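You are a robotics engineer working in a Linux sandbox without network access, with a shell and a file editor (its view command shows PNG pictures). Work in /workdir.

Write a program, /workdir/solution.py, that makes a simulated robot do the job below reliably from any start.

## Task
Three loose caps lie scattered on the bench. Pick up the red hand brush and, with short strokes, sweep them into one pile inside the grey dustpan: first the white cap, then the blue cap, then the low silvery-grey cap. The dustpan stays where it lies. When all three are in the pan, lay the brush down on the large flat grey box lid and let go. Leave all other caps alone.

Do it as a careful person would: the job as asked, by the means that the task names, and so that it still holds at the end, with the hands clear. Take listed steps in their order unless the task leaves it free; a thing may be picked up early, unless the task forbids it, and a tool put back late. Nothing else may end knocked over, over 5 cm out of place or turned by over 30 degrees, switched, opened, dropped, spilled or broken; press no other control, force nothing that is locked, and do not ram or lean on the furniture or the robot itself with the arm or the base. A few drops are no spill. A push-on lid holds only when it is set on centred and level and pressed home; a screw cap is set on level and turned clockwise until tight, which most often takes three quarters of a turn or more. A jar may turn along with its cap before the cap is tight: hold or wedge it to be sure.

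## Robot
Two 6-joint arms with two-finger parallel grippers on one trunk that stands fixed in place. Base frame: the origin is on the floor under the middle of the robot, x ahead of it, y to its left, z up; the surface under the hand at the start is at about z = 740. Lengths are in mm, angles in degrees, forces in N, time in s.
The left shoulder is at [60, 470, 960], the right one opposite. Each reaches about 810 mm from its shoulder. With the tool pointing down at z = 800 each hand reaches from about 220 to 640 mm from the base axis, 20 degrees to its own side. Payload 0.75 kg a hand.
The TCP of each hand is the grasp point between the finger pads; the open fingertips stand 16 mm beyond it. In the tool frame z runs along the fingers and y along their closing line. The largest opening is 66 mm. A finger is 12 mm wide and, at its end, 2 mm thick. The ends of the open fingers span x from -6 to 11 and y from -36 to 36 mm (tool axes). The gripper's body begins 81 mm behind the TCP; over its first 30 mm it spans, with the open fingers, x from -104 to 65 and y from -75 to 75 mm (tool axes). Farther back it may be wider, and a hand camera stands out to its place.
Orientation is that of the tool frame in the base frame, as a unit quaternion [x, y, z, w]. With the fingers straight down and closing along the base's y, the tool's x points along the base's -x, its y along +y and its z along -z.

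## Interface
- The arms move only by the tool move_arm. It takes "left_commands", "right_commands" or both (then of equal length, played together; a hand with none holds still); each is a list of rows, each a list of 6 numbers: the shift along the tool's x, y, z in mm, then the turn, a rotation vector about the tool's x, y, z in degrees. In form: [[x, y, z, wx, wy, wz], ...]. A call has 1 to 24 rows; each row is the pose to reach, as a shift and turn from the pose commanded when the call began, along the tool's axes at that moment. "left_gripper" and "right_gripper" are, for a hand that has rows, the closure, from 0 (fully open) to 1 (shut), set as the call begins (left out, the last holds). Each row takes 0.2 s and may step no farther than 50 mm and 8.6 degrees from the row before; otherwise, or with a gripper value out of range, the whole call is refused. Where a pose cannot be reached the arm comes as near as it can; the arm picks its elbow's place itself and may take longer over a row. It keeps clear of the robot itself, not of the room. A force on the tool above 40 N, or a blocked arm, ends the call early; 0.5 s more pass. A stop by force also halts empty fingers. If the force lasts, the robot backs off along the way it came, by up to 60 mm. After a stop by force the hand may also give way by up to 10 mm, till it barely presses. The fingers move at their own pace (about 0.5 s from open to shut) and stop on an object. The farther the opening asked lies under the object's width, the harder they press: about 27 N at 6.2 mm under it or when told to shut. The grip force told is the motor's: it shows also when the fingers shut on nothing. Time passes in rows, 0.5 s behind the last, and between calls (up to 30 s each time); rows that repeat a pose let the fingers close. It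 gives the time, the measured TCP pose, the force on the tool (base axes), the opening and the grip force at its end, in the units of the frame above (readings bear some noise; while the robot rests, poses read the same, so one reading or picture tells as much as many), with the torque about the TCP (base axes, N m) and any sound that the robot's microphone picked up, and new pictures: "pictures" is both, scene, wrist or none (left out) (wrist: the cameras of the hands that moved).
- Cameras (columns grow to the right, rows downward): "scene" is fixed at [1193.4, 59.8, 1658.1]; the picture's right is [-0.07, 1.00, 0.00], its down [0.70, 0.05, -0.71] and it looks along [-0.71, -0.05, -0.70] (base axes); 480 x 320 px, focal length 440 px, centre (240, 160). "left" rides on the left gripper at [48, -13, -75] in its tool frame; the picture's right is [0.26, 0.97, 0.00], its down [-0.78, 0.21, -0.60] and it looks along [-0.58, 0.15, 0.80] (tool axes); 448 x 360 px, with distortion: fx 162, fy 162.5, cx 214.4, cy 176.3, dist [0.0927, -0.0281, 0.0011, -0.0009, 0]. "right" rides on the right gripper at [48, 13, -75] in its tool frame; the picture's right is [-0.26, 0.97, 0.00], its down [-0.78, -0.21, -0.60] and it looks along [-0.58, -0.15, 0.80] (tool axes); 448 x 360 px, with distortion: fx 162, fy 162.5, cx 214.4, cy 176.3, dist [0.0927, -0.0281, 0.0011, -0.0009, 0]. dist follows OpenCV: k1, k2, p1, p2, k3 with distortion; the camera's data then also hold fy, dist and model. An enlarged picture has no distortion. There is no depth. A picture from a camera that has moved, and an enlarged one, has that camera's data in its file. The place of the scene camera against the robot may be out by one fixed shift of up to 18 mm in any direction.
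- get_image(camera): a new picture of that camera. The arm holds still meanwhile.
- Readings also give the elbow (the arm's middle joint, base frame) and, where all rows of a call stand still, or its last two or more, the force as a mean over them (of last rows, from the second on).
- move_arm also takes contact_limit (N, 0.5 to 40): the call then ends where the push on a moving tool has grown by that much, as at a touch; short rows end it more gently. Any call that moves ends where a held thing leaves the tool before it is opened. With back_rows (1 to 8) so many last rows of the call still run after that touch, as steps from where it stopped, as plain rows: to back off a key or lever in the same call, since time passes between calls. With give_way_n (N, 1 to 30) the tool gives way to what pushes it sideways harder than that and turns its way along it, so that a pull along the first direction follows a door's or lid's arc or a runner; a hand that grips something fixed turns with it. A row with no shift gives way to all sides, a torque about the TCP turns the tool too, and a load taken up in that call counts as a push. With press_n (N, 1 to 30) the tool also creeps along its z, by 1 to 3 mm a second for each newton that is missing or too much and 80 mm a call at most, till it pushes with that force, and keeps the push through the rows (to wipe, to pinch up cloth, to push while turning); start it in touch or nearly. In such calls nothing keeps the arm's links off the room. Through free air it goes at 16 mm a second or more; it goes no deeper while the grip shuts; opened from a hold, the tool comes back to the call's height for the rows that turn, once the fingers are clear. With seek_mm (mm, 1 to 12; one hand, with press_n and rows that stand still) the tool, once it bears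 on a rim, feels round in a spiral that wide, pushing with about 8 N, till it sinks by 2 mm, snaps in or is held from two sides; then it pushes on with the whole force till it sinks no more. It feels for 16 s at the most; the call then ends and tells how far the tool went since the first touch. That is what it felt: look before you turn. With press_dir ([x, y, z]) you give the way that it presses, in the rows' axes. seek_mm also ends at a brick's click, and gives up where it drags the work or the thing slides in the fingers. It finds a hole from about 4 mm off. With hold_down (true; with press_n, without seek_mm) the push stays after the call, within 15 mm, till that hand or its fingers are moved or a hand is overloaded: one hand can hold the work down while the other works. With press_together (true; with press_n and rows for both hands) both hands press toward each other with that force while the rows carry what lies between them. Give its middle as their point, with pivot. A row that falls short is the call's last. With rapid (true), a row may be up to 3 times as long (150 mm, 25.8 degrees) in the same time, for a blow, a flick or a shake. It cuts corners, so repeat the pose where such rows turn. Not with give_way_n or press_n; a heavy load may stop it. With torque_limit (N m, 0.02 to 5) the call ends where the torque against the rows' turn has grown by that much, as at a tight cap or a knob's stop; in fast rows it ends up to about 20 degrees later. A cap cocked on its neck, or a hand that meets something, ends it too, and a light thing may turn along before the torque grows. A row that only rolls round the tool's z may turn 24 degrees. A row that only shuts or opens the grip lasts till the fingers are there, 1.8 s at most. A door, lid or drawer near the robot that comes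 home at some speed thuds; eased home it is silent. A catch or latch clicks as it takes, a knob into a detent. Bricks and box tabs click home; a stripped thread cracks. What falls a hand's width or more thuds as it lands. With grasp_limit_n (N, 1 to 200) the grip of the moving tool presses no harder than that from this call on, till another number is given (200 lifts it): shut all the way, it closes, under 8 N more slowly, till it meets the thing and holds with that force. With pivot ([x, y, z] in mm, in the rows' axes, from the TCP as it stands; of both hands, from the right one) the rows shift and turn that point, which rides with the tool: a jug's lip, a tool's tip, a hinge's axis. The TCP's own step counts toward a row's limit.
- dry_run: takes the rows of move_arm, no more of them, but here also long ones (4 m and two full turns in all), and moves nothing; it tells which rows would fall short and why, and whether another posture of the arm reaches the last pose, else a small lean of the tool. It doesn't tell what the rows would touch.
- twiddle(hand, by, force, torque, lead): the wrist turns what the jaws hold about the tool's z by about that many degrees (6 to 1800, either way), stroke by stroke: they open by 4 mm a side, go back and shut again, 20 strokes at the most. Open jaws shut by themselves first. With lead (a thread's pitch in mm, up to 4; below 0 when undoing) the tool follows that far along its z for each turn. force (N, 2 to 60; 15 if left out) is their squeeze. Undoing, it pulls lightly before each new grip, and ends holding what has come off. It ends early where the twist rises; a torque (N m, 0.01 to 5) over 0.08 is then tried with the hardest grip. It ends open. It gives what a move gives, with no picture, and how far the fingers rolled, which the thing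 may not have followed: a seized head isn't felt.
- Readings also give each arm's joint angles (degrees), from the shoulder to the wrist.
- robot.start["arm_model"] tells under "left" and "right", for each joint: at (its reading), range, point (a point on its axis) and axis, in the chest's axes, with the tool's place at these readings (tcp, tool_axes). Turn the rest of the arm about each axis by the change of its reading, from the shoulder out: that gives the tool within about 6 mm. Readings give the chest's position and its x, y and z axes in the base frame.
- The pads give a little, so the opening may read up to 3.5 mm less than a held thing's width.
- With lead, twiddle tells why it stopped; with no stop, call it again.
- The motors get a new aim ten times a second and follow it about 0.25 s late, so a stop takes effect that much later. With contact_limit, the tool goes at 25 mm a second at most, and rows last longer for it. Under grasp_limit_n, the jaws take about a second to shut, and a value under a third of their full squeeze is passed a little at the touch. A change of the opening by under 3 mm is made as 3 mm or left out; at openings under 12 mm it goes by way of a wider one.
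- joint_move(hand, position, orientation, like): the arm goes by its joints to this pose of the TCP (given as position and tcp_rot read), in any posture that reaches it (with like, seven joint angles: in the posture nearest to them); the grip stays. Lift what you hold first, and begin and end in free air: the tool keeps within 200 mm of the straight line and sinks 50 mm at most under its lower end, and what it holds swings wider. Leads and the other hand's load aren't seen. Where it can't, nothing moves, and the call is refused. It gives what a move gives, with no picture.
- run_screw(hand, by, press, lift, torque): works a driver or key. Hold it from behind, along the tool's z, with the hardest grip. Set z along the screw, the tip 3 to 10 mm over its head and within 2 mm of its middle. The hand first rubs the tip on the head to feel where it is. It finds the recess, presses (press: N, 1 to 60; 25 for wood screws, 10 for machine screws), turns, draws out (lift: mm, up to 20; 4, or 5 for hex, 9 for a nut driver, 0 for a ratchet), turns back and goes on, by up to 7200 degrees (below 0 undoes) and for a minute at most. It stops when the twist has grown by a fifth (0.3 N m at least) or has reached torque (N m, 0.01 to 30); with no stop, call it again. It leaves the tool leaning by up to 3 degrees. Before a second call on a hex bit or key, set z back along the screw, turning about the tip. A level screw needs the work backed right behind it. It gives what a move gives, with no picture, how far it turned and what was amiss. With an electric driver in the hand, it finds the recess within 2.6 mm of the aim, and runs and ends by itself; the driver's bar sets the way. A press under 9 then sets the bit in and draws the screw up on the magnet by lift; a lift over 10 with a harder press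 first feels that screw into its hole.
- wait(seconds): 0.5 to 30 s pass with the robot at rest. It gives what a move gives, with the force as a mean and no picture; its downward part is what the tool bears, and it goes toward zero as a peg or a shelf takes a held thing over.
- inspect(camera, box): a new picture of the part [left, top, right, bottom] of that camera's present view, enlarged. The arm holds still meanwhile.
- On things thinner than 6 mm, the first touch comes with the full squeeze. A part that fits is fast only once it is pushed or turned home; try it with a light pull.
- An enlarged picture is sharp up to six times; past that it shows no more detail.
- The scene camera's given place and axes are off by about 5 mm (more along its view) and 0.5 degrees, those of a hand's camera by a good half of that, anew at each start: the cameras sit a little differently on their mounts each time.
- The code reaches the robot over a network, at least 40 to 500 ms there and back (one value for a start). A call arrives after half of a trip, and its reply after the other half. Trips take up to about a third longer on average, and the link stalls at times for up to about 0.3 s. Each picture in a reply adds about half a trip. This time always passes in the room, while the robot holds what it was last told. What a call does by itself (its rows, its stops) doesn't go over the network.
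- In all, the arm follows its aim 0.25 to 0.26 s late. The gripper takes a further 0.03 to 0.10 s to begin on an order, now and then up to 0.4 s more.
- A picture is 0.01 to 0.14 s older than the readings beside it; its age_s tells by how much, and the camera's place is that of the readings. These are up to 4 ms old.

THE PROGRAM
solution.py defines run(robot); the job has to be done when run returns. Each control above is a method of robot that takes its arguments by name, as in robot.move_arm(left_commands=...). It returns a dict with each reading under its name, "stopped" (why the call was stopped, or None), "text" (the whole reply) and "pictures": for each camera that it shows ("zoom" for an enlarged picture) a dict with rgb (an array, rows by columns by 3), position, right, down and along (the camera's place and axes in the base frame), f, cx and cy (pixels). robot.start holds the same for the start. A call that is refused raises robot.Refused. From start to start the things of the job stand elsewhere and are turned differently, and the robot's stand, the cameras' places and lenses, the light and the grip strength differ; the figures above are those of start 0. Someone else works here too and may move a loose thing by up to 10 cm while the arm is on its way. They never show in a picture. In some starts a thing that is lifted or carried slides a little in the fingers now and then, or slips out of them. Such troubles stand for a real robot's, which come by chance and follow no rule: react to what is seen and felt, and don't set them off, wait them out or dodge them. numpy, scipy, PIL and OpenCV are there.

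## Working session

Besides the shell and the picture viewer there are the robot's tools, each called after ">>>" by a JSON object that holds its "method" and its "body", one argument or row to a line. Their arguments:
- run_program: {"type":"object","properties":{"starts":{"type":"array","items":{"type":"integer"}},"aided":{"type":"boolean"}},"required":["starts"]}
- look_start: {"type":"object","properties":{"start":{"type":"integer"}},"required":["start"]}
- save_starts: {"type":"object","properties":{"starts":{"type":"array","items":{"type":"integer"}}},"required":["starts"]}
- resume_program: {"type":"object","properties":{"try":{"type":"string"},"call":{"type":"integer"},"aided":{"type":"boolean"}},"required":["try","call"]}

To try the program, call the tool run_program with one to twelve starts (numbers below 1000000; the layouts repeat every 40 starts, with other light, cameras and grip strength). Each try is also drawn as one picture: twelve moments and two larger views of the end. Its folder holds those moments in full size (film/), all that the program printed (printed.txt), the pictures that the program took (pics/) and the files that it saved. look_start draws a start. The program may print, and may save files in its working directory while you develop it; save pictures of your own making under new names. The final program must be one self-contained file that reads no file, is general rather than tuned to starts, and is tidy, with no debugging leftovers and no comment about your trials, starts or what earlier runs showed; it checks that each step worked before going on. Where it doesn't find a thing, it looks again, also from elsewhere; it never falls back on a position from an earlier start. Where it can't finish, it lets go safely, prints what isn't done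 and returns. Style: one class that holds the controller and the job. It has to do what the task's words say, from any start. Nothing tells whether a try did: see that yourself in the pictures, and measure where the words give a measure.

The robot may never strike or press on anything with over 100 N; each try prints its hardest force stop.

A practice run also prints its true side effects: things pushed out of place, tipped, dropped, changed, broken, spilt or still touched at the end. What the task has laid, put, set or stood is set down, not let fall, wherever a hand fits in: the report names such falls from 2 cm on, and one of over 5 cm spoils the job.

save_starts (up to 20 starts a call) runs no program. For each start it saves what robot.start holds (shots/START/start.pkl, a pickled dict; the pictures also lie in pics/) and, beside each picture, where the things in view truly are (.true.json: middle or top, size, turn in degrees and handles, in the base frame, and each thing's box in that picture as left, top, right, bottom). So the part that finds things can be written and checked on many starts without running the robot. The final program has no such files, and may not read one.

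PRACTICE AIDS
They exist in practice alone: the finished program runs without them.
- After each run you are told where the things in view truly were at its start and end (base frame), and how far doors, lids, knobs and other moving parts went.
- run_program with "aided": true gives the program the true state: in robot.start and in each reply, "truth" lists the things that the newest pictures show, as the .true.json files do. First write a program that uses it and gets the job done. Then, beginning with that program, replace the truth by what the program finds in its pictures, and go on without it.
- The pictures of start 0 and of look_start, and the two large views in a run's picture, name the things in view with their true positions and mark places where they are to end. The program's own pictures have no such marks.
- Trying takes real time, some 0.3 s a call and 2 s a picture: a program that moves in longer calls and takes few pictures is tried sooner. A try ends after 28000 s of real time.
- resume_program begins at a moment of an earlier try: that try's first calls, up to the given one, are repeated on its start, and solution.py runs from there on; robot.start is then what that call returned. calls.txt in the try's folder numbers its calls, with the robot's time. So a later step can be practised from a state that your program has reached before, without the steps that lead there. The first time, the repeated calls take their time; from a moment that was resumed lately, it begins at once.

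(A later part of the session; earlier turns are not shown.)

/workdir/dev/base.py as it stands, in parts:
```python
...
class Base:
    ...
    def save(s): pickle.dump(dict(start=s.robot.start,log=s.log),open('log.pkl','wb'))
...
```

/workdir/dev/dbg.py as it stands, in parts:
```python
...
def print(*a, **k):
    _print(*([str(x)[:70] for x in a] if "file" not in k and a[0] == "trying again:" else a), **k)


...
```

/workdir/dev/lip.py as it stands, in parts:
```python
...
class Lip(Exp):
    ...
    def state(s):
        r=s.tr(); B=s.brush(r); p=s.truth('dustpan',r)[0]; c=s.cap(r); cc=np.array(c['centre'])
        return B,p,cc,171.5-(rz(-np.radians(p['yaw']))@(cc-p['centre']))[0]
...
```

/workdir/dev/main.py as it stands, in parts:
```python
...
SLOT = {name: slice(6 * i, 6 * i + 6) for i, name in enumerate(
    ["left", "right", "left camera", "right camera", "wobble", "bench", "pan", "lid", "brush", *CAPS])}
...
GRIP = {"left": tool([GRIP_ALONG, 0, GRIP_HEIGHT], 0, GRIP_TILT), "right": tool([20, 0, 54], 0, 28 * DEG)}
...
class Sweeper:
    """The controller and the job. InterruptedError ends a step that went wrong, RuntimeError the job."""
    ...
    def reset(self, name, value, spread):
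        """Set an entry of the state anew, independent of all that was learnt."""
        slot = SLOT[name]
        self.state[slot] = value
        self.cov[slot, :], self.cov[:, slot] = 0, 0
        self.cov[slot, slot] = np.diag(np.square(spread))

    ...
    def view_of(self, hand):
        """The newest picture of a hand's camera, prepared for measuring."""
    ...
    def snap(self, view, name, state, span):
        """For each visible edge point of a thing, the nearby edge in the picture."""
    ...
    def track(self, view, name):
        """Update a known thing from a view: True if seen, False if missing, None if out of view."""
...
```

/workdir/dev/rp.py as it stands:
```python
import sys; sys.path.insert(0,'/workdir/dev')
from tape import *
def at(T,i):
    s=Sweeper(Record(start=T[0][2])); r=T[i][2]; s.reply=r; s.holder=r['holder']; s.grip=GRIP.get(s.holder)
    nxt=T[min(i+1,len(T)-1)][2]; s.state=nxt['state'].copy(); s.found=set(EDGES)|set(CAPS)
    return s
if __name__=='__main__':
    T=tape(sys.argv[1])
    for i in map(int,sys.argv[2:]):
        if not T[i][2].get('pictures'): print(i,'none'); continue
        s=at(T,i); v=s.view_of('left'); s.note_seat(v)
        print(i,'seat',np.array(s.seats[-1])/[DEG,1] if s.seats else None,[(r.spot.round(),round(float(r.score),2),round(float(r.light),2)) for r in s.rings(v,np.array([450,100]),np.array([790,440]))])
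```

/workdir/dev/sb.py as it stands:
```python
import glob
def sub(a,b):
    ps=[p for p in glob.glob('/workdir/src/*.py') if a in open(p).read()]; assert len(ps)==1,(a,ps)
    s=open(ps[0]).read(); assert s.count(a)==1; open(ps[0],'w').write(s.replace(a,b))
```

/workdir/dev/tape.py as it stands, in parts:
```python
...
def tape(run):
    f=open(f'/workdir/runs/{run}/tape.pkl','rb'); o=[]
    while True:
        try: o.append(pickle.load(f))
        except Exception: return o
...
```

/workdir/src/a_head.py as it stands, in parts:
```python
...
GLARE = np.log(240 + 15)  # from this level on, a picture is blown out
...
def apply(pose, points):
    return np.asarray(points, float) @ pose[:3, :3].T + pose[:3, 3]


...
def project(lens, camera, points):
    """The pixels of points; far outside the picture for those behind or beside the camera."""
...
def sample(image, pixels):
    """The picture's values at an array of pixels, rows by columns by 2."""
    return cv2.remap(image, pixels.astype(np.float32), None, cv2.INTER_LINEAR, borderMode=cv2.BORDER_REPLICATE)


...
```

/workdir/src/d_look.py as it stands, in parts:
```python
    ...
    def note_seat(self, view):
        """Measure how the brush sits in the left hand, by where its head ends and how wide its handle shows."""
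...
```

```bash
cd /workdir; cat src/f_job.py; cat build.sh; ls dev
```

```text
    # ---------------------------------------------------------------- handling the brush

    def note_fall(self):
        """The brush is no longer in the hand; the map keeps only a rough idea of where it went."""
        self.note_brush(self.pose(self.holder) @ np.linalg.inv(self.grip), BENCH)
        self.found.discard("brush")

    def note_brush(self, pose, z):
        self.guess("brush", [*pose[:2, 3], z, np.arctan2(pose[1, 0], pose[0, 0]), 0, 0])
        self.holder = None

    def footprint(self):
        """The level frame on the bench or lid under the brush's handle, with x toward its head."""
        *_, z, yaw, _, roll = self.state[SLOT["brush"]]
        z -= min(RESTS, key=lambda rest: abs(rest[2] - roll))[0]
        x, y, _ = apply(self.pose_of("brush"), (0, 0, HANDLE_HEIGHT))
        return frame([x, y, BENCH if z < BENCH + 9 else z], rot_z(yaw))

    def clasp(self, hand, grip, width, opening=66, force=200, run_in=0):
        """Shut the fingers on the brush where it is at least this wide, from this pose over its footprint."""
        if self.opening(hand) < 60:
            self.set_grip(hand, 66)
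        in_place = self.check_brush(hand)
        self.found.discard("brush")
        if not in_place:
            raise InterruptedError("the brush isn't where it was")
        target = self.footprint() @ grip
        ready = target @ frame([0, 0, -run_in])
        self.fly(hand, ready, **{hand + "_gripper": 1 - opening / 66})
        self.move({hand: self.descent(hand, ready) + straight(ready, target, 10, 5)})
        self.set_grip(hand, 0, force)
        if not width - 7 < self.opening(hand) < 42:
            self.set_grip(hand, 66)
            raise InterruptedError("the grip missed the brush")
        return target

    def take(self, hand, grip):
        """Pick the standing brush up: with the left hand by its handle, with the right by its head."""
        target = self.clasp(hand, raised(eased(hand, grip), 3), WIDTH[hand])
        if self.opening(hand) < WIDTH[hand] - 0.8:  # the brush lies behind the pads, where it can roll
            self.set_grip(hand, WIDTH[hand] + 18)
            self.move({hand: [raised(target, 6)]})
            self.set_grip(hand, 0)
        self.holder, self.grip, self.seats = hand, grip, [(0, 0)]
        if grip[2, 1]:  # the brush follows a sideways lean of the pads by half
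            self.grip = frame(grip[:3, 3], rot_x(-np.arctan(grip[2, 1] / grip[1, 1]) / 2) @ grip[:3, :3])
        self.loosen(hand, 2 * WOBBLE_SPREAD)
        self.move({hand: self.flight(hand, target)})
        if hand == "left":
            self.settle()

    def settle(self):
        """Ease the left hand's grip for a moment, so that the head sinks till the butt rests under the camera."""
        self.set_grip("left", 0, SOFT_GRIP)
        self.play({"left": [self.sent["left"]] * 2}, pictures=True, grasp_limit_n=200, left_gripper=1.0)
        self.seats = []
        self.note_seat(self.view_of("left"))

    def touch_down(self, hand, target):
        """Lower the brush step by step, in a soft grip that lets it swing level, till the bench bears it.

        The hand then stays behind. The right hand also feels the push; the left one's camera sees the head lift.
        """
        watched = hand == "left"
        height, pitch, lags, forces = 11 + watched * self.seat()[1], 0, [], []
        self.move({hand: self.descent(hand, lifted(hand, target, 2 * height + 8))}, touching=True)
        self.set_grip(hand, 0, SOFT_GRIP)
        while height > -25 and pitch > -2 * DEG:
            pose = lifted(hand, target, height)
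            self.move({hand: [pose] * 2}, touching=True, pictures=watched)
            if watched:
                self.seats = []
                self.note_seat(self.view_of(hand))
                pitch = self.seat()[0] - np.arcsin((self.pose(hand) @ np.linalg.inv(self.grip))[2, 0])
            lags.append(self.pose(hand)[2, 3] - pose[2, 3])
            forces.append(self.reply[hand + "_wrist_force"][2])
            if pitch < 3 * DEG and lags[-1] - min(lags[0], 0) > (4.5 if lags[-1] > lags[-2:][0] + 3 else 9):
                break
            if not watched and forces[-1] > max(np.median(forces), 2) + 5:
                break
            height -= np.clip(140 * pitch, 5, 12)
        if pitch < -2 * DEG:
            self.move({hand: [lifted(hand, self.pose(hand), min(-30 * pitch, 4))]}, touching=True)

    def put(self, pose):
        """Stand the brush on its bristles in this pose, and let go."""
        hand, target = self.holder, pose @ eased(self.holder, self.grip)
        self.fly(hand, target)
        self.touch_down(hand, target)
        self.let_go(pose, by_head=hand == "right")

    def red_column(self, hand):
        """The column in which the newest picture shows the brush, just beyond the fingertips."""
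        weights = (self.view_of(hand).red[70:150] > 0.25).sum(0) + 1e-6
        return np.average(np.arange(len(weights)), weights=weights)

    def let_go(self, pose, opening=66, run_out=0, by_head=False):
        """Open the fingers on the brush, which stands in this pose, and lift the hand off it.

        If the head follows a finger as it opens, the brush is toppling; that finger pushes it back upright.
        """
        hand, width = self.holder, self.opening(self.holder)
        self.relax(hand)
        self.note_brush(pose, pose[2, 3])
        held = self.red_column(hand)
        for pushes_left in (3, 2, 1, 0):
            self.set_grip(hand, width + 5)
            self.set_grip(hand, opening, pictures=by_head)
            lean = self.red_column(hand) - held if by_head else 0
            if abs(lean) < TOPPLING or not pushes_left:
                break
            self.move({hand: [self.pose(hand) @ frame([0, -5 * np.sign(lean), 0])] * 2}, touching=True)
        if run_out:
            self.move({hand: [self.pose(hand) @ frame([0, 0, -run_out])]})
        self.move({hand: self.flight(hand, self.pose(hand))})
        self.found.add("brush")

    def get_brush(self, hand):
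        """Bring the brush into this hand for sweeping, well seated."""
        if self.holder == "left" and self.seat()[0] < -4 * DEG:
            self.settle()
        if self.holder == hand == "left" and (self.seat()[1] > MOST_SLIDE or abs(self.seat()[0]) > 12 * DEG):
            self.put_aside()
        for _ in range(5):
            if self.holder == hand and self.grip is GRIP[hand]:
                return
            if not self.holder:
                self.stand_brush()
            if not self.holder and self.can_take(hand, GRIP[hand]):
                self.take(hand, GRIP[hand])
            else:
                self.hand_to(hand, [GRIP[hand]])
        raise InterruptedError(f"the brush didn't come into the {hand} hand")

    def put_aside(self):
        brush = self.pose(self.holder) @ np.linalg.inv(self.grip)
        spot = self.free_spot([(self.holder, self.grip)], brush)
        if spot is not None:
            self.put(spot)

    def can_take(self, hand, grip, opening=66):
        brush, body = self.footprint(), body_points(grip, opening)[-6:]
        points = apply(brush, body[:, :3])
        room = self.terrain().room[level_at(points[:, 2]), cells_at(points)] - body[:, 3]
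        return room.min() > 0 and well_within_reach(hand, brush, grip, 5)

    def stand_brush(self):
        """Make sure that the brush is on the map and stands on its bristles."""
        rolled = False
        for _ in range(7):
            if not self.known("brush"):
                self.find_brush()
            roll = self.state[SLOT["brush"]][5]
            if not roll:
                return
            rolled = roll != np.pi and not rolled and self.roll_over(np.sign(roll))
            if not rolled:
                self.hang_and_lay()
        raise RuntimeError("the brush doesn't stay on its bristles")

    def roll_over(self, side):
        """Roll the brush from its side onto its back where it lies, if a hand has room for that."""
        for along, tilt, hand, facing in product((-80, -112), (0, 15, -15), SIDE, (1, -1)):
            grips = rolling(along, side, facing, tilt * DEG)
            path = [self.footprint() @ grip for grip in grips]
            turns = np.ptp([inverse(hand, pose) for pose in path], axis=0)
            if turns.max() < 150 * DEG and all(self.can_take(hand, grip, 44) for grip in grips[::7]):
                self.clasp(hand, grips[0], WIDTH["left"], opening=44, run_in=25)
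                self.holder, self.grip = hand, pinch(along, HANDLE_HEIGHT, facing, tilt * DEG, -side * 135 * DEG)
                try:
                    self.move({hand: path}, touching=True)
                finally:
                    if self.holder:
                        self.let_go(self.footprint(), 44, run_out=30)
                self.found.discard("brush")
                return True
        return False

    def way_down(self, hand, along, facing, flip):
        """A spot and a path on which to lay the hanging brush: as it lay before, or with flip -1 the other way up."""
        roll = self.state[SLOT["brush"]][5]
        side, standing = flip * round(np.sin(roll)), flip * np.cos(roll) > 0.5
        height, last_tilt = (HANDLE_HEIGHT + 4, 45) if standing else (22 if side else 17, 20)
        arc = [(rot_y(pitch) @ [along - TUFT_TIP, 0, height], tilt)
               for pitch, tilt in np.linspace((68, 45), (0, last_tilt), 16) * DEG]
        laying = [pinch(TUFT_TIP + at[0], at[2], flip * facing, tilt) for at, tilt in arc]
        uses = [rolling(-80, side, f, 0)[::7] if side else [pinch(-112, 13, f, 0)] for f in (1, -1)]
        near = self.footprint() @ frame([0, 0, 0], rot_z(np.pi * (flip < 0)))
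        for use in [[GRIP[hand]], [HEAD_GRIPS[0]]] if standing else uses:
            spot = self.free_spot([(hand, pose) for pose in laying[::15] + use], near, 80 if side else 40)
            if spot is not None:
                return [Record(hanging=pinch(along, HANDLE_HEIGHT, flip * facing, 90 * DEG), spot=spot,
                               opening=66 if standing else 44, path=[spot @ pose for pose in laying])]
        return []

    def plan_laying(self):
        """A hand, its pinch on the handle of the brush as it lies, and the ways to lay it down, the best first."""
        roll = self.state[SLOT["brush"]][5]
        z = 15 if round(np.sin(roll)) else 13 if roll else HANDLE_HEIGHT - 3
        for lean, along, hand, facing in product((0, 25, -25, 40, -40), (-112, -80, -128), SIDE, (1, -1)):
            grips = [pinch(along, z + abs(lean) / 7, facing, tilt * DEG, lean * DEG)
                     for tilt in (0, 20, 35, 48, -20, -35, -50)]
            grip = next((grip for grip in grips if self.can_take(hand, grip, 34)), None)
            if grip is None:
                continue
            flips = roll and along < -100  # only a short butt swings through between the fingers
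            ways = self.way_down(hand, along, facing, -1 if flips else 1)
            if ways:
                ways += self.way_down(hand, along, facing, 1) if flips else []
                return Record(hand=hand, grip=grip, upright=pinch(along, z, facing, 0), ways=ways)
        raise RuntimeError("no hand reaches the brush")

    def hang_and_lay(self):
        """Lift the brush by its handle, so that it hangs, and lay it down where there is room, off its back if it can.

        If it jams in the fingers, the other way is tried; at the last, only its tip is set down.
        """
        plan = self.plan_laying()
        hand, ways = plan.hand, (3 * plan.ways)[:3]
        ways.append(Record(**{**vars(ways[0]), "path": ways[0].path[:2]}))
        start = self.clasp(hand, plan.grip, WIDTH["left"], 44, SOFT_GRIP, run_in=25 * abs(plan.grip[2, 1]))
        self.holder, upright = hand, self.footprint() @ plan.upright

        def carry():
            down = ways.pop(0)
            self.grip, reach = down.hanging, np.clip(norm(wrist(hand, start)), 380, 480)
            self.move({hand: self.flight(hand, with_wrist(hand, upright, reach, 0))})
            self.set_grip(hand, 0)
            self.fly(hand, down.path[0])
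            self.move({hand: self.descent(hand, down.path[0]) + down.path}, touching=True)
            self.let_go(down.spot, down.opening)

        self.persist(carry, lambda: not self.holder, len(ways))
        self.found.discard("brush")

    def hand_to(self, hand, grips):
        """Stand the brush where this hand can take it by one of these grips."""
        if self.holder:
            brush, givers = self.pose(self.holder) @ np.linalg.inv(self.grip), [(self.holder, self.grip)]
        else:
            brush, givers = self.pose_of("brush"), [("left", GRIP["left"]), *(("right", grip) for grip in HEAD_GRIPS)]
            givers = [giver for giver in givers if self.can_take(*giver)]
        for giver, grip in product(givers[:6], grips[:6]):
            spot = self.free_spot([giver, (hand, grip)], brush)
            if spot is not None:
                if not self.holder:
                    self.take(*giver)
                self.put(spot)
                return
        if self.holder:
            raise RuntimeError(f"the brush can't be brought within reach of the {hand} hand")
        self.hang_and_lay()

    def lid_spot(self, grip):
        """The pose nearest the lid's middle in which the right hand can stand the brush by this grip."""
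        lid, options = self.pose_of("lid"), []
        for x, y, heading in product(range(-60, 61, 15), range(-45, 46, 15), np.arange(0, 360, 15) * DEG):
            pose = frame([x, y, LID_HEIGHT], rot_z(heading))
            margin = (LID_HALF - abs(apply(pose, [(-142, 0, 0), (-25, 0, 0), (142, 0, 0)])[:, :2])).min(1)
            if margin[1:].min() > 8:
                options.append((np.hypot(x, y) + 0.6 * max(0, 20 - margin[0]), lid @ pose))
        for _, pose in sorted(options, key=lambda option: option[0]):
            if well_within_reach("right", pose, grip, 8):
                return pose
        return None

    def find_lid(self):
        points, views, tried = list(product(np.linspace(-159, 159, 4), (-119, 0, 119), [LID_HEIGHT + 3])), [], []
        for hand in ("right", "right", "right", "left", "left"):
            view = self.look(hand, apply(self.pose_of("lid"), points), tried=tried)
            if view is not None and view.seen["lid"]:
                return
            views += [view] if view is not None else []
        if not views or not self.search(views, "lid", self.spot_of("lid")[:2], (130, 130), ALL_ROUND[:45]):
            self.found.discard("lid")
            self.survey()

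    def lay_brush(self):
        """One step toward having the brush on the lid; sets laid once it is seen there."""
        if self.holder == "right" and self.lid_spot(self.grip) is not None:
            self.put(self.lid_spot(self.grip))
            return
        if not self.holder:
            if not self.known("brush") or local(self.pose_of("lid"), self.spot_of("brush"))[2] > 9:
                self.laid = self.brush_on_lid()
                if self.laid:
                    return
            self.stand_brush()
            self.find_lid()
            options = ((grip, self.lid_spot(grip)) for grip in HEAD_GRIPS if self.can_take("right", grip))
            options = list(islice(((grip, spot) for grip, spot in options if spot is not None), 10))
            if options:
                misses = [norm((spot[:3, 3] - self.spot_of("lid"))[:2]) for _, spot in options]
                self.take("right", options[np.argmin(misses + 3 * np.arange(len(options)))][0])
                return
        self.hand_to("right", [grip for grip in HEAD_GRIPS if self.lid_spot(grip) is not None])

    def brush_on_lid(self):
        self.find_brush()
        self.find_lid()
        points = local(self.pose_of("lid"), apply(self.pose_of("brush"), [(-25, 0, 57), (125, 0, 57)]))
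        return bool((abs(points[:, :2]) < LID_HALF).all())

    # ---------------------------------------------------------------- sweeping

    def stroke_pose(self, name, stroke, at, seat=(0, 0)):
        """The tool's pose when a stroke has carried the cap this far."""
        cap, (pitch, slide) = stroke.start * [1, 1, 0] + at * way(stroke.direction), seat
        brush = shifted(brush_at_cap(stroke.direction, stroke.hold, CAPS[name]), cap)
        tip = apply(brush, (TUFT_TIP, 0, 0))
        floor = 3.0 * (self.in_pan(apply(brush, (stroke.hold[1], 0, 0)), 10) or self.edge_room(tip) < 0)
        return raised(tipped(brush @ self.grip, -pitch), HOVER + floor + slide)

    def sweep_stroke(self, name, stroke):
        """One stroke. The lip catches a slow cap, so the cap is set before it and then flicked over."""
        hand, length, flick = self.holder, stroke.length, stroke.mounts and stroke.gap < LIP_GAP + 10
        if stroke.mounts:
            slant = np.cos(stroke.direction - self.state[SLOT["pan"]][3])
            length = stroke.gap + FLICK_TO / slant if flick else stroke.gap - LIP_GAP
        self.fly(hand, self.stroke_pose(name, stroke, -stroke.run_up, self.seat()), pictures=True)
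        self.note_seat(self.view_of(hand))
        if self.seat()[1] > MOST_SLIDE + 3:
            return
        steps = np.linspace(-stroke.run_up, length + 7 * stroke.drags, int(np.ceil((length + stroke.run_up) / 22)) + 1)
        push = [self.stroke_pose(name, stroke, at, self.seat()) for at in steps]
        back = raised(self.stroke_pose(name, stroke, length - 10 * (not stroke.drags), self.seat()), 4)
        if shoulder_load(hand, back, self.grip) > STALL_LOAD - 0.1:  # back off without raising the shoulder
            back = with_wrist(hand, back, norm(wrist(hand, push[-1])), wrist(hand, push[-1])[2])
        if flick:
            self.move({hand: self.descent(hand, push[0])}, touching=True)
        self.guess(name, [*(stroke.start + length * way(stroke.direction)), 0, 0, 0])
        self.stroke = stroke
        if flick:
            self.move({hand: push[-1:]}, touching=True, rapid=True)
        else:
            self.move({hand: self.descent(hand, push[0]) + push + [push[-1], back]}, touching=True)

    def sweep_step(self):
        """Look at the next cap and give it one stroke; it counts as swept while it is seen in the pile."""
        name = next(name for name in CAPS if name not in self.swept)
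        margin = {"left": np.inf, None: 55, "right": 0}[self.holder]
        hand = "right" if self.for_right_hand(name, 0 if "left" in self.stuck else margin) else "left"
        hand = "left" if "right" in self.stuck else hand
        self.get_brush(hand)
        self.find_cap(name)
        if self.pan_age > 5:
            self.find_pan("left")
            self.find_cap(name)
        if self.stroke:
            self.learn(self.stroke, self.spot_of(name))
        self.stroke = None
        if hand == "right" and not self.for_right_hand(name, 0):
            return
        self.get_brush(hand)
        stroke = self.next_stroke(name)
        if stroke:
            self.stuck.clear()
            self.sweep_stroke(name, stroke)
        elif np.isfinite(self.pile_price(self.spot_of(name))):
            self.swept = [cap for cap in self.swept if self.in_pan(self.spot_of(cap), PAN_LIP)] + [name]
            self.slack = 0
        elif hand == "left" and not self.for_right_hand(name, 0) and self.slack < 6:
            self.slack, self.route, self.pan_age = self.slack + 3, None, np.inf
            for other in [cap for cap in CAPS if cap not in (name, *self.swept)]:
                self.find_cap(other)
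        else:
            self.stuck.add(hand)
            if len(self.stuck) > self.for_right_hand(name, 0):
                raise RuntimeError(f"the brush can't take the {name} cap to the pan's mouth")

    def for_right_hand(self, name, margin):
        cap = self.spot_of(name)
        return from_shoulder("left", cap) > EASY_SWEEP + margin and from_shoulder("right", cap) < EASY_SWEEP + 30

    # ---------------------------------------------------------------- the job

    def persist(self, step, done, tries):
        """Repeat a step till done; a step that was interrupted is taken up from the state it left."""
        mishaps = 0
        for _ in range(tries):
            try:
                step()
                mishaps = max(0, mishaps - 1)
            except InterruptedError as mishap:
                print("trying again:", mishap)
                mishaps += 1
                if mishaps > 8:
                    break
            if done():
                return
        raise RuntimeError("too many tries")

    def withdraw(self):
        """Set down the brush if a hand still has it, and take both hands away."""
        if self.holder:
            self.put_aside()
        for hand in SIDE:
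            self.rest(hand)

    def work(self):
        try:
            self.persist(self.survey, lambda: len(self.found) >= len(EDGES) + len(CAPS), 2)
            for count in range(len(CAPS)):
                self.persist(self.sweep_step, lambda: len(self.swept) > count, 60)
            self.persist(self.lay_brush, lambda: self.laid, 14)
        except (RuntimeError, ValueError, self.robot.Refused) as trouble:
            undone = [f"the {name} cap isn't in the pan" for name in CAPS if name not in self.swept]
            print(f"stopping: {trouble}; not done:", ", ".join(undone + ["the brush isn't on the lid"]))
        for _ in range(3):
            try:
                return self.withdraw()
            except (InterruptedError, self.robot.Refused) as trouble:
                print("the hands haven't withdrawn yet:", trouble)


def run(robot):
    Sweeper(robot).work()
#!/bin/bash
cd /workdir/src; cat a_head.py b_move.py c_see.py d_look.py e_plan.py f_job.py > ../dev/main.py
if [ -n "$1" ]; then cat ../dev/main.py "../dev/$1.py" > ../solution.py; else cp ../dev/main.py ../solution.py; fi
python3 -m py_compile ../solution.py; wc -l ../dev/main.py
__pycache__
base.py
bench.py
camerr.py
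cases
collect.py
common.py
cover.py
cover2.py
creep.py
cs.py
ctl.py
dbg.py
door.py
doordata.py
dooreval.py
dragx.py
dx.py
ed.py
errmodel.py
exp.py
f.sh
far.py
feas.py
fexp.py
gap.py
gexp.py
gexp_body.py
grab.py
held.py
hexp.py
hist.py
hp.py
hyst.py
hyst2.py
inhand.py
jexp.py
judge.py
jumps.py
kicks.py
l10.py
landings.pkl
landings.py
lay.py
lg.sh
lip.py
lipstat.py
main.py
main_090.py
main_old.py
mc.py
mcbad.pkl
mock.py
mont.py
nk.py
offline.py
offline2.py
offvar.py
ov.py
panmoves.py
pantrack.py
pexp.py
pexp_body.py
phantom.py
pk.py
plan.py
plantest.py
planviz.py
plat.py
prof.pkl
puts.py
r0.txt
r1.txt
regr.py
replay.py
rgrip.py
ringdata.py
ringdata0.pkl
ringdata1.pkl
ringdbg.py
ringeval.py
rp.py
rput.py
rput2.py
rput3.py
rput4.py
rroll.py
sb.py
seat.pkl
seat.py
seat2.py
seat3.py
seat4.py
seat5.py
seat6.py
seat7.py
seatdata.py
see.py
short.py
slides.pkl
slides.py
slides2.py
slides3.py
slides4.py
slides5.py
slides6.py
slides7.py
slip.py
slope.pkl
slope2.py
slope3.py
slope4.py
slopedata.py
stops.py
stopx.py
svcmp.py
svcmp2.py
t1.py
t1019.py
t1025.py
t2.py
t3.py
t4.py
t556.py
t_bias.py
t_cap.py
t_f2.py
t_f3.py
t_f4.py
t_f5.py
t_f6.py
t_fl.py
t_force.py
t_lean.py
t_marg.py
t_marg2.py
t_plan2.py
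t_reach.py
t_rest.py
t_see.py
t_spot.py
t_st.py
t_tip.py
t_x.py
tape.py
tdrop.py
texp.py
tints.py
tints0.pkl
tints1.pkl
tints2.py
tlay.py
tnear.py
tops.py
tput.py
tputr.py
truecam.py
views.py
wallx.py
xg.py
```

```bash
cd /workdir/dev; cat r0.txt r1.txt | cut -c1-220; cat pk.py; cat tape.py | head -30; cat dbg.py
```

```text
start672 21 right lid True False [32.9 75.9 -0. ]
start672 172 left lid True None [-1.5 -0.8 -0. ]
start717 110 left lid True False [ 1.8 -1.2 -0. ]
start717 slide change [ 0.  0. -9.  0.]
start741 153 left brush True True [1.3 2.7 0.3]
start743 165 right lid True False [-9.3 -3.2 -0. ]
start743 181 right lid True None [-0.3  0.6  0. ]
start748 9 right lid True None [0.7 0.6 0. ]
start804 slide change [ 0.  0.  0.  0.  0.  0.  0.  0.  0.  0.  0.  0.  0.  0.  0.  0.  0.  0.  0.  0.  0.  0.  0.  0.  0. -1.  0.  0.  0.]
tart1030 243 left lid True True [ 2.2 -2.1 -0. ]
[(('brush', False, False, False), 17), (('brush', None, None, False), 7), (('brush', True, True, False), 162), (('brush', True, True, True), 1), (('lid', None, None, False), 64), (('lid', True, False, False), 3), (('lid'
start592 251 right lid True None [-3.6 -4.   0. ]
start677 slide change [ 0.  0.  0.  0.  0.  0.  0.  0.  0. -1.  0.  0.  0.]
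start724 slide change [ 0.  0. -5.  0.  0.  0.  0.  0.]
start745 94 left brush True True [-0.2  3.2 -0.1]
[(('brush', False, False, False), 5), (('brush', False, True, False), 1), (('brush', None, None, False), 4), (('brush', None, True, False), 2), (('brush', True, True, False), 141), (('brush', True, True, True), 1), (('li
import sys, pickle, numpy as np
from PIL import Image, ImageDraw
def load(run):
    out=[]; f=open(f"/workdir/runs/{run}/tape.pkl","rb")
    while True:
        try: out.append(pickle.load(f))
        except EOFError: return out
if __name__=="__main__":
    t=load(sys.argv[1]); idx=[int(a) for a in sys.argv[2:]]
    ims=[]
    for i in idx:
        for k,p in (t[i][2].get("pictures") or {}).items():
            im=Image.fromarray(p["rgb"]).resize((448,360)); ImageDraw.Draw(im).text((4,345),f"{i} {k}",fill="yellow"); ims.append(im)
    cols=min(3,len(ims)); out=Image.new("RGB",(448*cols,360*((len(ims)+cols-1)//cols)))
    for i,im in enumerate(ims): out.paste(im,(448*(i%cols),360*(i//cols)))
    out.save("/workdir/pics/z.png"); print(len(ims))
import pickle,sys,numpy as np
sys.path.insert(0,'/workdir/dev')
from main import *
np.set_printoptions(precision=1,suppress=True,linewidth=220)
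def tape(run):
    f=open(f'/workdir/runs/{run}/tape.pkl','rb'); o=[]
    while True:
        try: o.append(pickle.load(f))
        except Exception: return o
def pose_in(r,h): return frame(r[h+'_position'],Rotation.from_quat(r[h+'_tcp_rot']).as_matrix())
if __name__=='__main__':
    T=tape(sys.argv[1]); h=sys.argv[2]
    for i in range(int(sys.argv[3]),min(len(T),int(sys.argv[4]))):
        n,k,r=T[i]; p=pose_in(r,h)
        print(i,r['time_s'],'rows',len(k.get(h+'_commands',[])),p[:3,3],'reach %.0f'%norm(wrist(h,p)),np.array(r[h+'_joint angles'])[[0,1,3,4,5,6]],'F',np.array(r[h+'_wrist_force']),'w',r[h+'_gripper_width'],(r['stopped'] or '')[:18])


# ---- debugging footer
import pickle, time, traceback
np.set_printoptions(precision=1, suppress=True, linewidth=220)
LOG = open("log.txt", "w")


def log(*a):
    print(*a, file=LOG, flush=True)


class Tape:
    def __init__(s, robot):
        s.robot, s.start, s.Refused, s.n, s.pics = robot, robot.start, robot.Refused, 0, 0
        s.file = open("tape.pkl", "wb"); pickle.dump(("start", {}, dict(robot.start)), s.file)
        s.truth = []
        s.note(robot.start)

    def note(s, r):
        if r.get("truth"): s.truth = r["truth"]

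    def __getattr__(s, name):
        def call(**k):
            r = getattr(s.robot, name)(**k); s.n += 1
            pickle.dump((name, k, dict(r, state=s.me.state.copy(), holder=s.me.holder)), s.file); s.file.flush(); s.note(r)
            if r.get("stopped"): log("   STOPPED", s.n, r["stopped"][:50])
            return r
        return call


def true_of(truth, name, near):
    kinds = {"white": "ribbed cap", "blue": "ribbed cap", "grey": "short-shot cap", "pan": "dustpan", "lid": "packing box lid", "brush": "hand brush"}
    c = [t for t in truth if t["name"] == kinds.get(name)]
    if not c: return None
    t = min(c, key=lambda t: norm(np.array(t.get("centre", t.get("top")))[:2] - near[:2]))
    p, a = np.array(t.get("centre", t.get("top")), float), t.get("yaw", 0) * DEG
    if name == "pan": p, a = p + 171.5 * way(a), a + np.pi
    return p, a


def err(self, name):
    v = self.state[SLOT[name]]; t = true_of(self.robot.truth, name, v)
    o = f"{name}{v[:2].round().astype(int)}"
    if name not in CAPS: o += f"/{wrap(v[3]) / DEG:.0f}"
    if name == "brush": o += f"/r{v[5] / DEG:.0f}/z{v[2] - BENCH:.0f}"
    if t is not None:
        o += f" e{(v[:2] - t[0][:2]).round().astype(int)}"
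        if name not in CAPS: o += f"/{wrap((v[3] - t[1]) * (2 if name == 'lid' else 1)) / DEG / (2 if name == 'lid' else 1):.1f}"
    return o


def traced(name, after=None):
    inner = getattr(Sweeper, name)

    def outer(self, *a, **k):
        try:
            r = inner(self, *a, **k)
        except Exception as e:
            log(f"[{self.robot.n} {self.reply['time_s']:.0f}s] {name} raised {str(e)[:40]}"); raise
        log(f"[{self.robot.n} {self.reply['time_s']:.0f}s] {name}", after(self, r, *a, **k) if after else "")
        return r
    setattr(Sweeper, name, outer)


def stroke_text(self, st, name):
    at = local(self.pose_of("pan"), self.spot_of(name))[:2]
    if st is None: return f"{name} at {at} stays"
    return (f"{name} at {at} dir {wrap(st.direction) / DEG:.0f} turn {wrap(st.direction - self.state[SLOT['pan']][3]) / DEG:.0f} L {st.length} hold {(st.hold / [1, 1, DEG, DEG]).round()}"
            f" {'MOUNT gap %.0f' % st.gap if st.mounts else ''} price {st.price:.1f}")


def seat_text(self):
    return f"{self.seat()[0] / DEG:.0f}/{self.seat()[1]:.0f}" if self.seats else ""


def cap_text(self, r, name):
    e = getattr(self, "expected", {}).pop(name, None); o = ""
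    if e is not None:
        d = rot_z(-e[1]) @ (self.spot_of(name) - e[0]); o = f" OFF along {d[0]:.0f} side {d[1]:.0f}"
    return err(self, name) + " " + err(self, "pan") + f" door {np.median(self.doors):.0f} age {self.pan_age} seat {seat_text(self)} w {self.opening('left'):.1f}" + o


def swept_text(self, r, name, st):
    self.expected = {name: (self.spot_of(name), st.direction)}
    return ""


traced("survey", lambda self, r: "\n   " + "\n   ".join(err(self, n) for n in (*EDGES, *CAPS)) + f"\n   offs {self.state[:12] / DEG}")
traced("take", lambda self, r, hand, *a: f"{hand} w {self.opening(hand):.1f} seat {seat_text(self)}")
traced("settle", lambda self, r: seat_text(self))
traced("put", lambda self, r, pose: err(self, "brush"))
traced("check_brush", lambda self, r, hand: f"{hand} {r} " + err(self, "brush"))
traced("search_brush", lambda self, r, *a: f"{r} " + err(self, "brush"))
traced("find_brush", lambda self, r: err(self, "brush"))
traced("find_pan", lambda self, r, hand: err(self, "pan"))
traced("find_lid", lambda self, r: err(self, "lid"))
traced("find_cap", cap_text)
traced("next_stroke", stroke_text)
traced("sweep_stroke", swept_text)
traced("look", lambda self, r, hand, *a, **k: f"{hand} {r.seen if r else None}")
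traced("track_caps", lambda self, r, *a: r)


_print = print
def print(*a, **k):
    _print(*([str(x)[:70] for x in a] if "file" not in k and a[0] == "trying again:" else a), **k)


def run(robot):
    t = time.time(); s = Sweeper(Tape(robot)); s.robot.me = s
    try:
        s.work()
    except Exception:
        log(traceback.format_exc()); print("CRASH", traceback.format_exc().splitlines()[-3:])
    print(f"calls {s.robot.n} swept {len(s.swept)} laid {s.laid} wall {time.time() - t:.0f}")
```

```bash
cd /workdir/dev; cat > rv.py <<'EOF'
import sys,glob,os
sys.path.insert(0,'/workdir/dev')
import main as N, main_090 as O, numpy as np, cv2
from tape import tape
from PIL import Image
np.set_printoptions(precision=2,suppress=True,linewidth=200)
def at(M,T,i):
    s=M.Sweeper(M.Record(start=T[0][2])); r=T[i][2]; s.reply=r; s.holder=r['holder']; s.grip=M.GRIP.get(s.holder); s.state=r['state'].copy()
    s.found=set(M.EDGES)|set(M.CAPS)
    for h in M.SIDE: s.reset(h,s.state[M.SLOT[h]].copy(),2*M.WOBBLE_SPREAD); s.reset(h+' camera',s.state[M.SLOT[h+' camera']].copy(),M.MOUNT_SPREAD/3)
    for k in('lid','brush'): s.reset(k,s.state[M.SLOT[k]].copy(),[5,5,.5,.02,0,0])
    return s
def run(n): return os.path.basename(sorted(d for d in glob.glob(f'/workdir/runs/0[89]*_start{n}') if os.path.exists(d+'/tape.pkl'))[0])
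if __name__=='__main__':
    ims=[]
    for n,i,h in((672,21,'right'),(717,110,'left'),(743,165,'right'),(743,181,'right'),(748,9,'right'),(592,251,'right')):
        T=tape(run(n)); s=at(O,T,i); v=s.view_of(h); print(n,i,s.track(v,'lid'))
        p,px,nm,vis=s.snap(v,'lid',s.state,2)
        s2=at(N,T,i); v2=s2.view_of(h); p2,px2,_,vis2=s2.snap(v2,'lid',s.state,2)
        print(len(p),vis,len(p2),vis2)
        im=T[i][2]['pictures'][h]['rgb'].copy()
        for q in px: cv2.circle(im,tuple(int(round(x)) for x in q),2,(255,0,0),-1)
        for q in px2: cv2.circle(im,tuple(int(round(x)) for x in q),2,(0,160,0),-1)
        ims.append(im)
    Image.fromarray(np.vstack([np.hstack(ims[:3]),np.hstack(ims[3:])])).save('/workdir/pics/z.png')
EOF
OMP_NUM_THREADS=1 python3 rv.py
```

```text
672 21 True
45 45 27 45
717 110 True
25 25 13 25
743 165 True
25 42 22 42
743 181 True
15 15 8 15
748 9 True
15 16 12 16
592 251 True
19 23 12 23
```

View /workdir/pics/z.png

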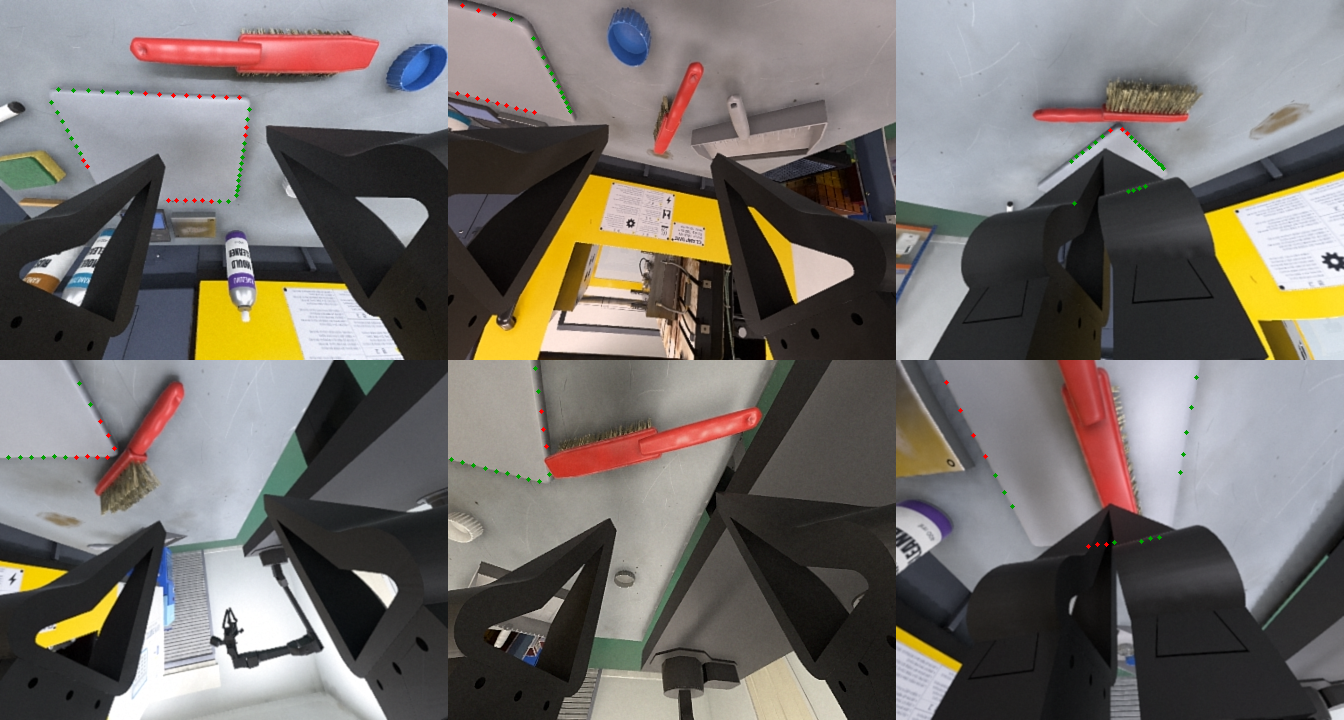

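```bash
cd /workdir/dev; cat t1025.py; cat > ed2.py <<'EOF'
from sb import sub
sub('''            beside = project(view.lens, camera, apply(pose, points + np.array([-15, 45])[:, None, None] * dark))
            good &= np.subtract(*sample(view.grey, beside)) < 0.35
            visible &= good | (profile.min(1) < GLARE - 0.03)
''','''            beside = project(view.lens, camera, apply(pose, points + np.array([-15, 25, 50])[:, None, None] * dark))
            inside, *outside = sample(view.grey, beside)
            visible &= (inside - np.maximum(*outside) < 0.35) & (good | (profile.min(1) < GLARE - 0.03))
            good &= visible
''')
EOF
PYTHONPATH=. python3 ed2.py; cd ..; ./build.sh dbg; cd dev; OMP_NUM_THREADS=1 python3 rv.py
cat > rv2.py <<'EOF'
from rv import *
ims=[]
for n in (717,724):
    T=tape(run(n))
    for i in range(9,len(T)):
        r=T[i][2]
        if 'left' in (r.get('pictures') or {}) and r['holder']=='left':
            z=[];vs=[]
            for M in(O,N): s=at(M,T,i); v=s.view_of('left'); s.note_seat(v); z.append(s.seats[-1][1]); vs.append(v.red)
            print(n,i,z, '<<<' if abs(z[0]-z[1])>2 else '')
            if abs(z[0]-z[1])>2 and i%12==0: ims.append(np.hstack([r['pictures']['left']['rgb']]+[np.uint8(np.dstack([v>0.25]*3)*255) for v in vs]))
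Image.fromarray(np.vstack(ims)).save('/workdir/pics/z.png')
EOF
OMP_NUM_THREADS=1 python3 rv2.py | awk '{printf "%s %s %s %s %s | ", $1,$2,$3,$4,$5} END {print ""}'
```

```text
from rp import *
import time
T=tape('093_start1025')
for i in (266,274):
    s=at(T,i); s.state=T[i][2]['state'].copy(); s.cov=np.zeros_like(s.cov)
    for h in SIDE: s.reset(h,s.state[SLOT[h]].copy(),WOBBLE_SPREAD); s.reset(h+' camera',s.state[SLOT[h+' camera']].copy(),MOUNT_SPREAD/3)
    s.reset('wobble',0,WOBBLE_SPREAD); s.reset('brush',s.state[SLOT['brush']].copy(),[4,4,1,DEG,.01,0])
    v=s.view_of('right'); print(i,s.state[SLOT['brush']],'eye',local(s.pose_of('brush'),s.camera(v,s.state)[:3,3]),'visible',s.snap(v,'brush',s.state,2)[3])
    val=s.state[SLOT['brush']].copy()
    for moved,sc in s.match(v,'brush',val,(110,110),np.arange(-7,8)*3*DEG,2):
        r=s.fit(v,'brush',moved); print('  ',moved,round(sc,1),r.sure,r.score,r.visible,getattr(r,'surprise',0))
    img=cv2.resize(T[i][2]['pictures']['right']['rgb'],None,fx=2,fy=2)
    cam=s.camera(v,s.state); pts,_,_=edge_samples('brush',local(s.pose_of('brush'),cam[:3,3]))
    for p in project(v.lens,cam,apply(s.pose_of('brush'),pts)): cv2.circle(img,tuple((2*p+.5).astype(int).tolist()),1,(0,255,0),-1)
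cv2.imwrite('/workdir/pics/z.png',img[:440,:,::-1])
st=s.state.copy(); st[SLOT['brush']]=moved=s.match(v,'brush',val,(110,110),np.arange(-7,8)*3*DEG,1)[0][0]
camera,pose=s.camera(v,st),place(moved); points,along,dark=edge_samples('brush',local(pose,camera[:3,3]))
px,ah=(project(v.lens,camera,apply(pose,points+by)) for by in (0,along)); n=(ah-px)[:,::-1]*[1,-1]/norm(ah-px)[:,None]
pr=sample(v.red,px[:,None]+np.arange(-6,6.1,.25)[:,None]*n[:,None]); np.set_printoptions(precision=2)
print('max red',pr.max(1)); print('drop',abs(pr[:,:-8]-pr[:,8:]).max(1))
from offline import setup
s=setup(25); s.state[SLOT['brush']]=[348,-37,BENCH,-89*DEG,0,0]; land=s.terrain(CAPS); s.terrain=lambda *a:land
for lid in ((590,-190),(585,-195),(580,-200)):
    s.state[SLOT['lid']][:2]=lid; t=time.time()
    print(lid,'take',[i for i,g in enumerate(HEAD_GRIPS) if s.can_take('right',g)][:14],'lid',[i for i,g in enumerate(HEAD_GRIPS) if s.lid_spot(g) is not None][:8],time.time()-t)
1837 ../dev/main.py
672 21 True
45 45 39 39
717 110 True
25 25 22 22
743 165 True
25 42 24 40
743 181 True
15 15 11 11
748 9 True
15 16 13 13
592 251 True
19 23 14 16
717 37 [-4.5, -4.5]  | 717 38 [1.5, 1.5]  | 717 39 [1.5, 1.5]  | 717 41 [0.5, 0.5]  | 717 42 [1.5, -4.5] <<< | 717 44 [5.5, 5.5]  | 717 45 [4.5, 4.5]  | 717 46 [5.5, 5.5]  | 717 47 [4.5, 4.5]  | 717 50 [8.5, 8.5]  | 717 51 [11.5, 11.5]  | 717 56 [14.5, 14.5]  | 717 57 [14.5, 14.5]  | 717 58 [14.5, 14.5]  | 717 59 [14.5, 14.5]  | 717 69 [-0.5, -0.5]  | 717 70 [5.5, 5.5]  | 717 71 [9.5, -4.5] <<< | 717 75 [18.5, 18.5]  | 717 79 [22.5, 22.5]  | 717 80 [24.5, 24.5]  | 717 81 [24.5, 24.5]  | 717 82 [24.5, 24.5]  | 717 92 [3.5, 3.5]  | 717 93 [6.5, 6.5]  | 717 95 [8.5, 8.5]  | 717 96 [9.5, 9.5]  | 717 98 [12.5, 12.5]  | 717 102 [12.5, 12.5]  | 717 103 [12.5, 12.5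]  | 717 104 [12.5, 12.5]  | 717 105 [12.5, 12.5]  | 717 106 [12.5, 12.5]  | 717 116 [-0.5, -0.5]  | 717 117 [4.5, 1.5] <<< | 717 119 [4.5, 4.5]  | 717 120 [4.5, 4.5]  | 717 123 [7.5, 7.5]  | 717 124 [-5.5, -5.5]  | 717 126 [10.5, 10.5]  | 717 127 [9.5, 9.5]  | 717 129 [9.5, 9.5]  | 717 130 [9.5, 9.5]  | 717 131 [9.5, 9.5]  | 717 133 [10.5, 10.5]  | 717 137 [22.5, 22.5]  | 717 138 [23.5, 23.5]  | 717 139 [23.5, 23.5]  | 717 140 [22.5, 22.5]  | 717 150 [1.5, 1.5]  | 717 151 [1.5, 1.5]  | 717 153 [7.5, 7.5]  | 717 154 [6.5, 6.5]  | 717 157 [25.5, 25.5]  | 717 195 [22.5, 22.5]  | 717 208 [5.5, 5.5]  | 717 209 [5.5, 5.5]  | 717 210 [5.5, 5.5]  | 717 214 [8.5, 8.5]  | 717 215 [12.5, 12.5]  | 717 220 [14.5, 14.5]  | 717 221 [14.5, 14.5]  | 717 222 [14.5, 14.5]  | 717 232 [3.5, 3.5]  | 717 233 [3.5, 3.5]  | 717 234 [4.5, 4.5]  | 717 236 [6.5, 6.5]  | 717 237 [8.5, 8.5]  | 717 239 [8.5, 8.5]  | 717 240 [12.5, 3.5] <<< | 717 245 [23.5, 23.5]  | 717 246 [22.5, 22.5]  | 717 247 [19.5, 19.5]  | 717 249 [22.5, 22.5]  | 717 259 [4.5, 4.5]  | 717 260 [3.5, 3.5]  | 717 261 [8.5, 8.5]  | 717 264 [12.5, 12.5]  | 717 268 [18.5, 18.5]  | 717 269 [15.5, 15.5]  | 717 270 [16.5, 16.5]  | 717 272 [17.5, 17.5]  | 717 282 [4.5, 4.5]  | 717 283 [4.5, 4.5]  | 717 286 [9.5, 9.5]  | 717 287 [10.5, 10.5]  | 717 292 [15.5, 15.5]  | 717 293 [13.5, 13.5]  | 717 294 [13.5, 13.5]  | 717 296 [13.5, 13.5]  | 717 306 [3.5, 3.5]  | 717 307 [6.5, 6.5]  | 717 309 [19.5, 19.5]  | 717 313 [22.5, 22.5]  | 717 314 [23.5, 23.5]  | 717 315 [22.5, 22.5]  | 717 316 [22.5, 22.5]  | 724 33 [-2.5, -2.5]  | 724 34 [-6.5, -6.5]  | 724 35 [-1.5, -1.5]  | 724 37 [-3.5, -3.5]  | 724 38 [-5.5, -5.5]  | 724 40 [-1.5, -1.5]  | 724 41 [-2.5, -2.5]  | 724 43 [-1.5, -1.5]  | 724 44 [-3.5, -3.5]  | 724 45 [-1.5, -1.5]  | 724 46 [-3.5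, -3.5]  | 724 48 [-2.5, -2.5]  | 724 49 [-2.5, -2.5]  | 724 51 [-1.5, -1.5]  | 724 52 [-1.5, -1.5]  | 724 54 [-1.5, -1.5]  | 724 55 [-1.5, -1.5]  | 724 57 [-1.5, -1.5]  | 724 58 [-1.5, -1.5]  | 724 60 [-2.5, -2.5]  | 724 61 [-2.5, -2.5]  | 724 62 [-1.5, -1.5]  | 724 63 [-1.5, -1.5]  | 724 65 [-2.5, -2.5]  | 724 66 [-1.5, -1.5]  | 724 69 [-1.5, -1.5]  | 724 70 [-1.5, -6.5] <<< | 724 74 [-1.5, -1.5]  | 724 75 [-1.5, -1.5]  | 724 80 [-1.5, -1.5]  | 724 81 [-1.5, -1.5]  | 724 82 [-0.5, -0.5]  | 724 83 [-1.5, -1.5]  | 724 84 [-1.5, -1.5]  | 724 88 [-1.5, -1.5]  | 724 89 [-1.5, -1.5]  | 724 92 [-1.5, -1.5]  | 724 93 [-0.5, -0.5]  | 724 95 [-1.5, -1.5]  | 724 97 [0.5, 0.5]  | 724 98 [0.5, -1.5]  | 724 100 [-7.5, -7.5]  | 724 101 [-1.5, -1.5]  | 724 103 [-1.5, -1.5]  | 724 104 [0.5, -6.5] <<< | 724 106 [0.5, 0.5]  | 724 107 [0.5, 0.5]  | 724 110 [-0.5, -0.5]  | 724 111 [0.5, 0.5]  | 724 113 [0.5, 0.5]  | 724 114 [-0.5, -0.5]  | 724 117 [-0.5, -0.5]  | 724 118 [0.5, 0.5]  | 724 119 [-0.5, -0.5]  | 724 120 [-0.5, -0.5]  | 724 121 [-0.5, -0.5]  | 724 122 [0.5, 0.5]  | 724 123 [-0.5, -0.5]  | 724 124 [-0.5, -0.5]  | 724 126 [-0.5, -0.5]  | 724 127 [0.5, 0.5]  | 724 130 [-0.5, -0.5]  | 724 131 [0.5, 0.5]  | 724 132 [0.5, 0.5]  | 724 134 [0.5, 0.5]  | 724 135 [0.5, 0.5]  | 724 137 [-0.5, -0.5]  | 724 138 [0.5, 0.5]  | 724 143 [0.5, 0.5]  | 724 144 [0.5, 0.5]  | 724 155 [0.5, 0.5]  | 724 156 [-0.5, -0.5]  | 724 157 [-0.5, -0.5]  | 724 158 [-0.5, -0.5]  | 
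```

View /workdir/pics/z.png

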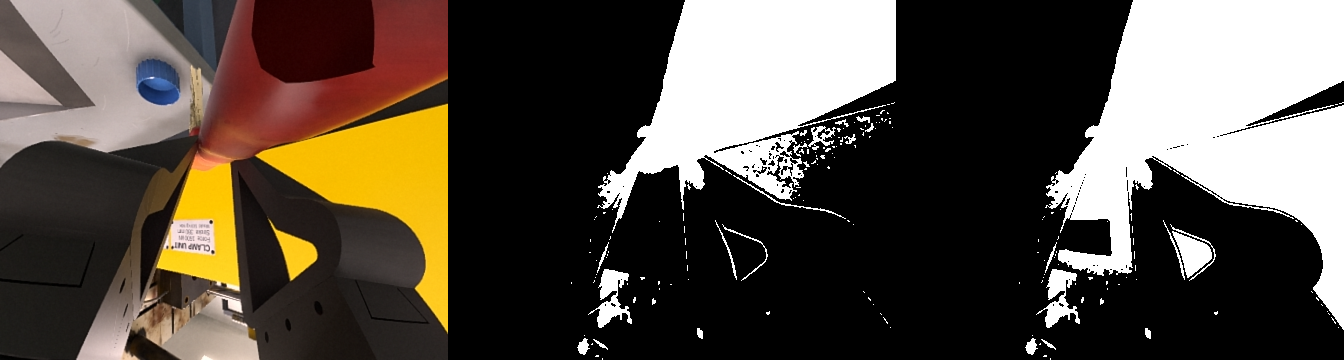

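```bash
cd /workdir/dev; cat > ed3.py <<'EOF'
from sb import sub
sub('''        gain = np.interp(colour[..., 0], (GLARE - 0.05, GLARE + 0.02), (1.67, 3.6))  # blown out, red looks pale
        red = np.clip(gain * (colour[..., 0] - colour[..., 1:].max(-1) - 0.1), 0, 1).astype(np.float32)
''','''        gain = np.interp(colour[..., 0], (GLARE - 0.05, GLARE + 0.02), (1.67, 3.6))  # blown out, red looks pale
        yellow = 0.2 * np.maximum(0, colour[..., 1] - colour[..., 2] - 0.7)
        red = np.clip(gain * (colour[..., 0] - colour[..., 1:].max(-1) - yellow - 0.1), 0, 1).astype(np.float32)
''')
EOF
PYTHONPATH=. python3 ed3.py; cd ..; ./build.sh dbg; cd dev; OMP_NUM_THREADS=1 python3 rv2.py 2>&1 | grep '<<<'; (OMP_NUM_THREADS=1 python3 regr.py 0 > r0.txt 2>&1 &) ; OMP_NUM_THREADS=1 python3 regr.py 1 > r1.txt 2>&1; sleep 20; cat r0.txt r1.txt | cut -c1-420
```

```text
1838 ../dev/main.py
717 124 [-5.5, 8.5] <<<
717 240 [12.5, 15.5] <<<
724 100 [-7.5, 0.5] <<<
start717 slide change [0. 0. 3. 0.]
start741 153 left brush True True [1.3 2.7 0.3]
start743 181 right lid True None [-0.3  0.6  0. ]
start748 9 right lid True None [0.7 0.6 0. ]
[(('brush', False, False, False), 17), (('brush', None, None, False), 7), (('brush', True, True, False), 162), (('brush', True, True, True), 1), (('lid', None, None, False), 64), (('lid', True, None, False), 2), (('lid', True, True, False), 121)]
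start592 251 right lid True None [-3.6 -4.   0. ]
start684 slide change [ 0.  0.  0.  0.  0.  0.  0. 12.  0.  0.]
start745 94 left brush True True [-0.2  3.2 -0.1]
[(('brush', False, False, False), 5), (('brush', False, True, False), 1), (('brush', None, None, False), 4), (('brush', None, True, False), 2), (('brush', True, True, False), 141), (('brush', True, True, True), 1), (('lid', None, None, False), 41), (('lid', True, None, False), 1), (('lid', True, True, False), 112)]
```

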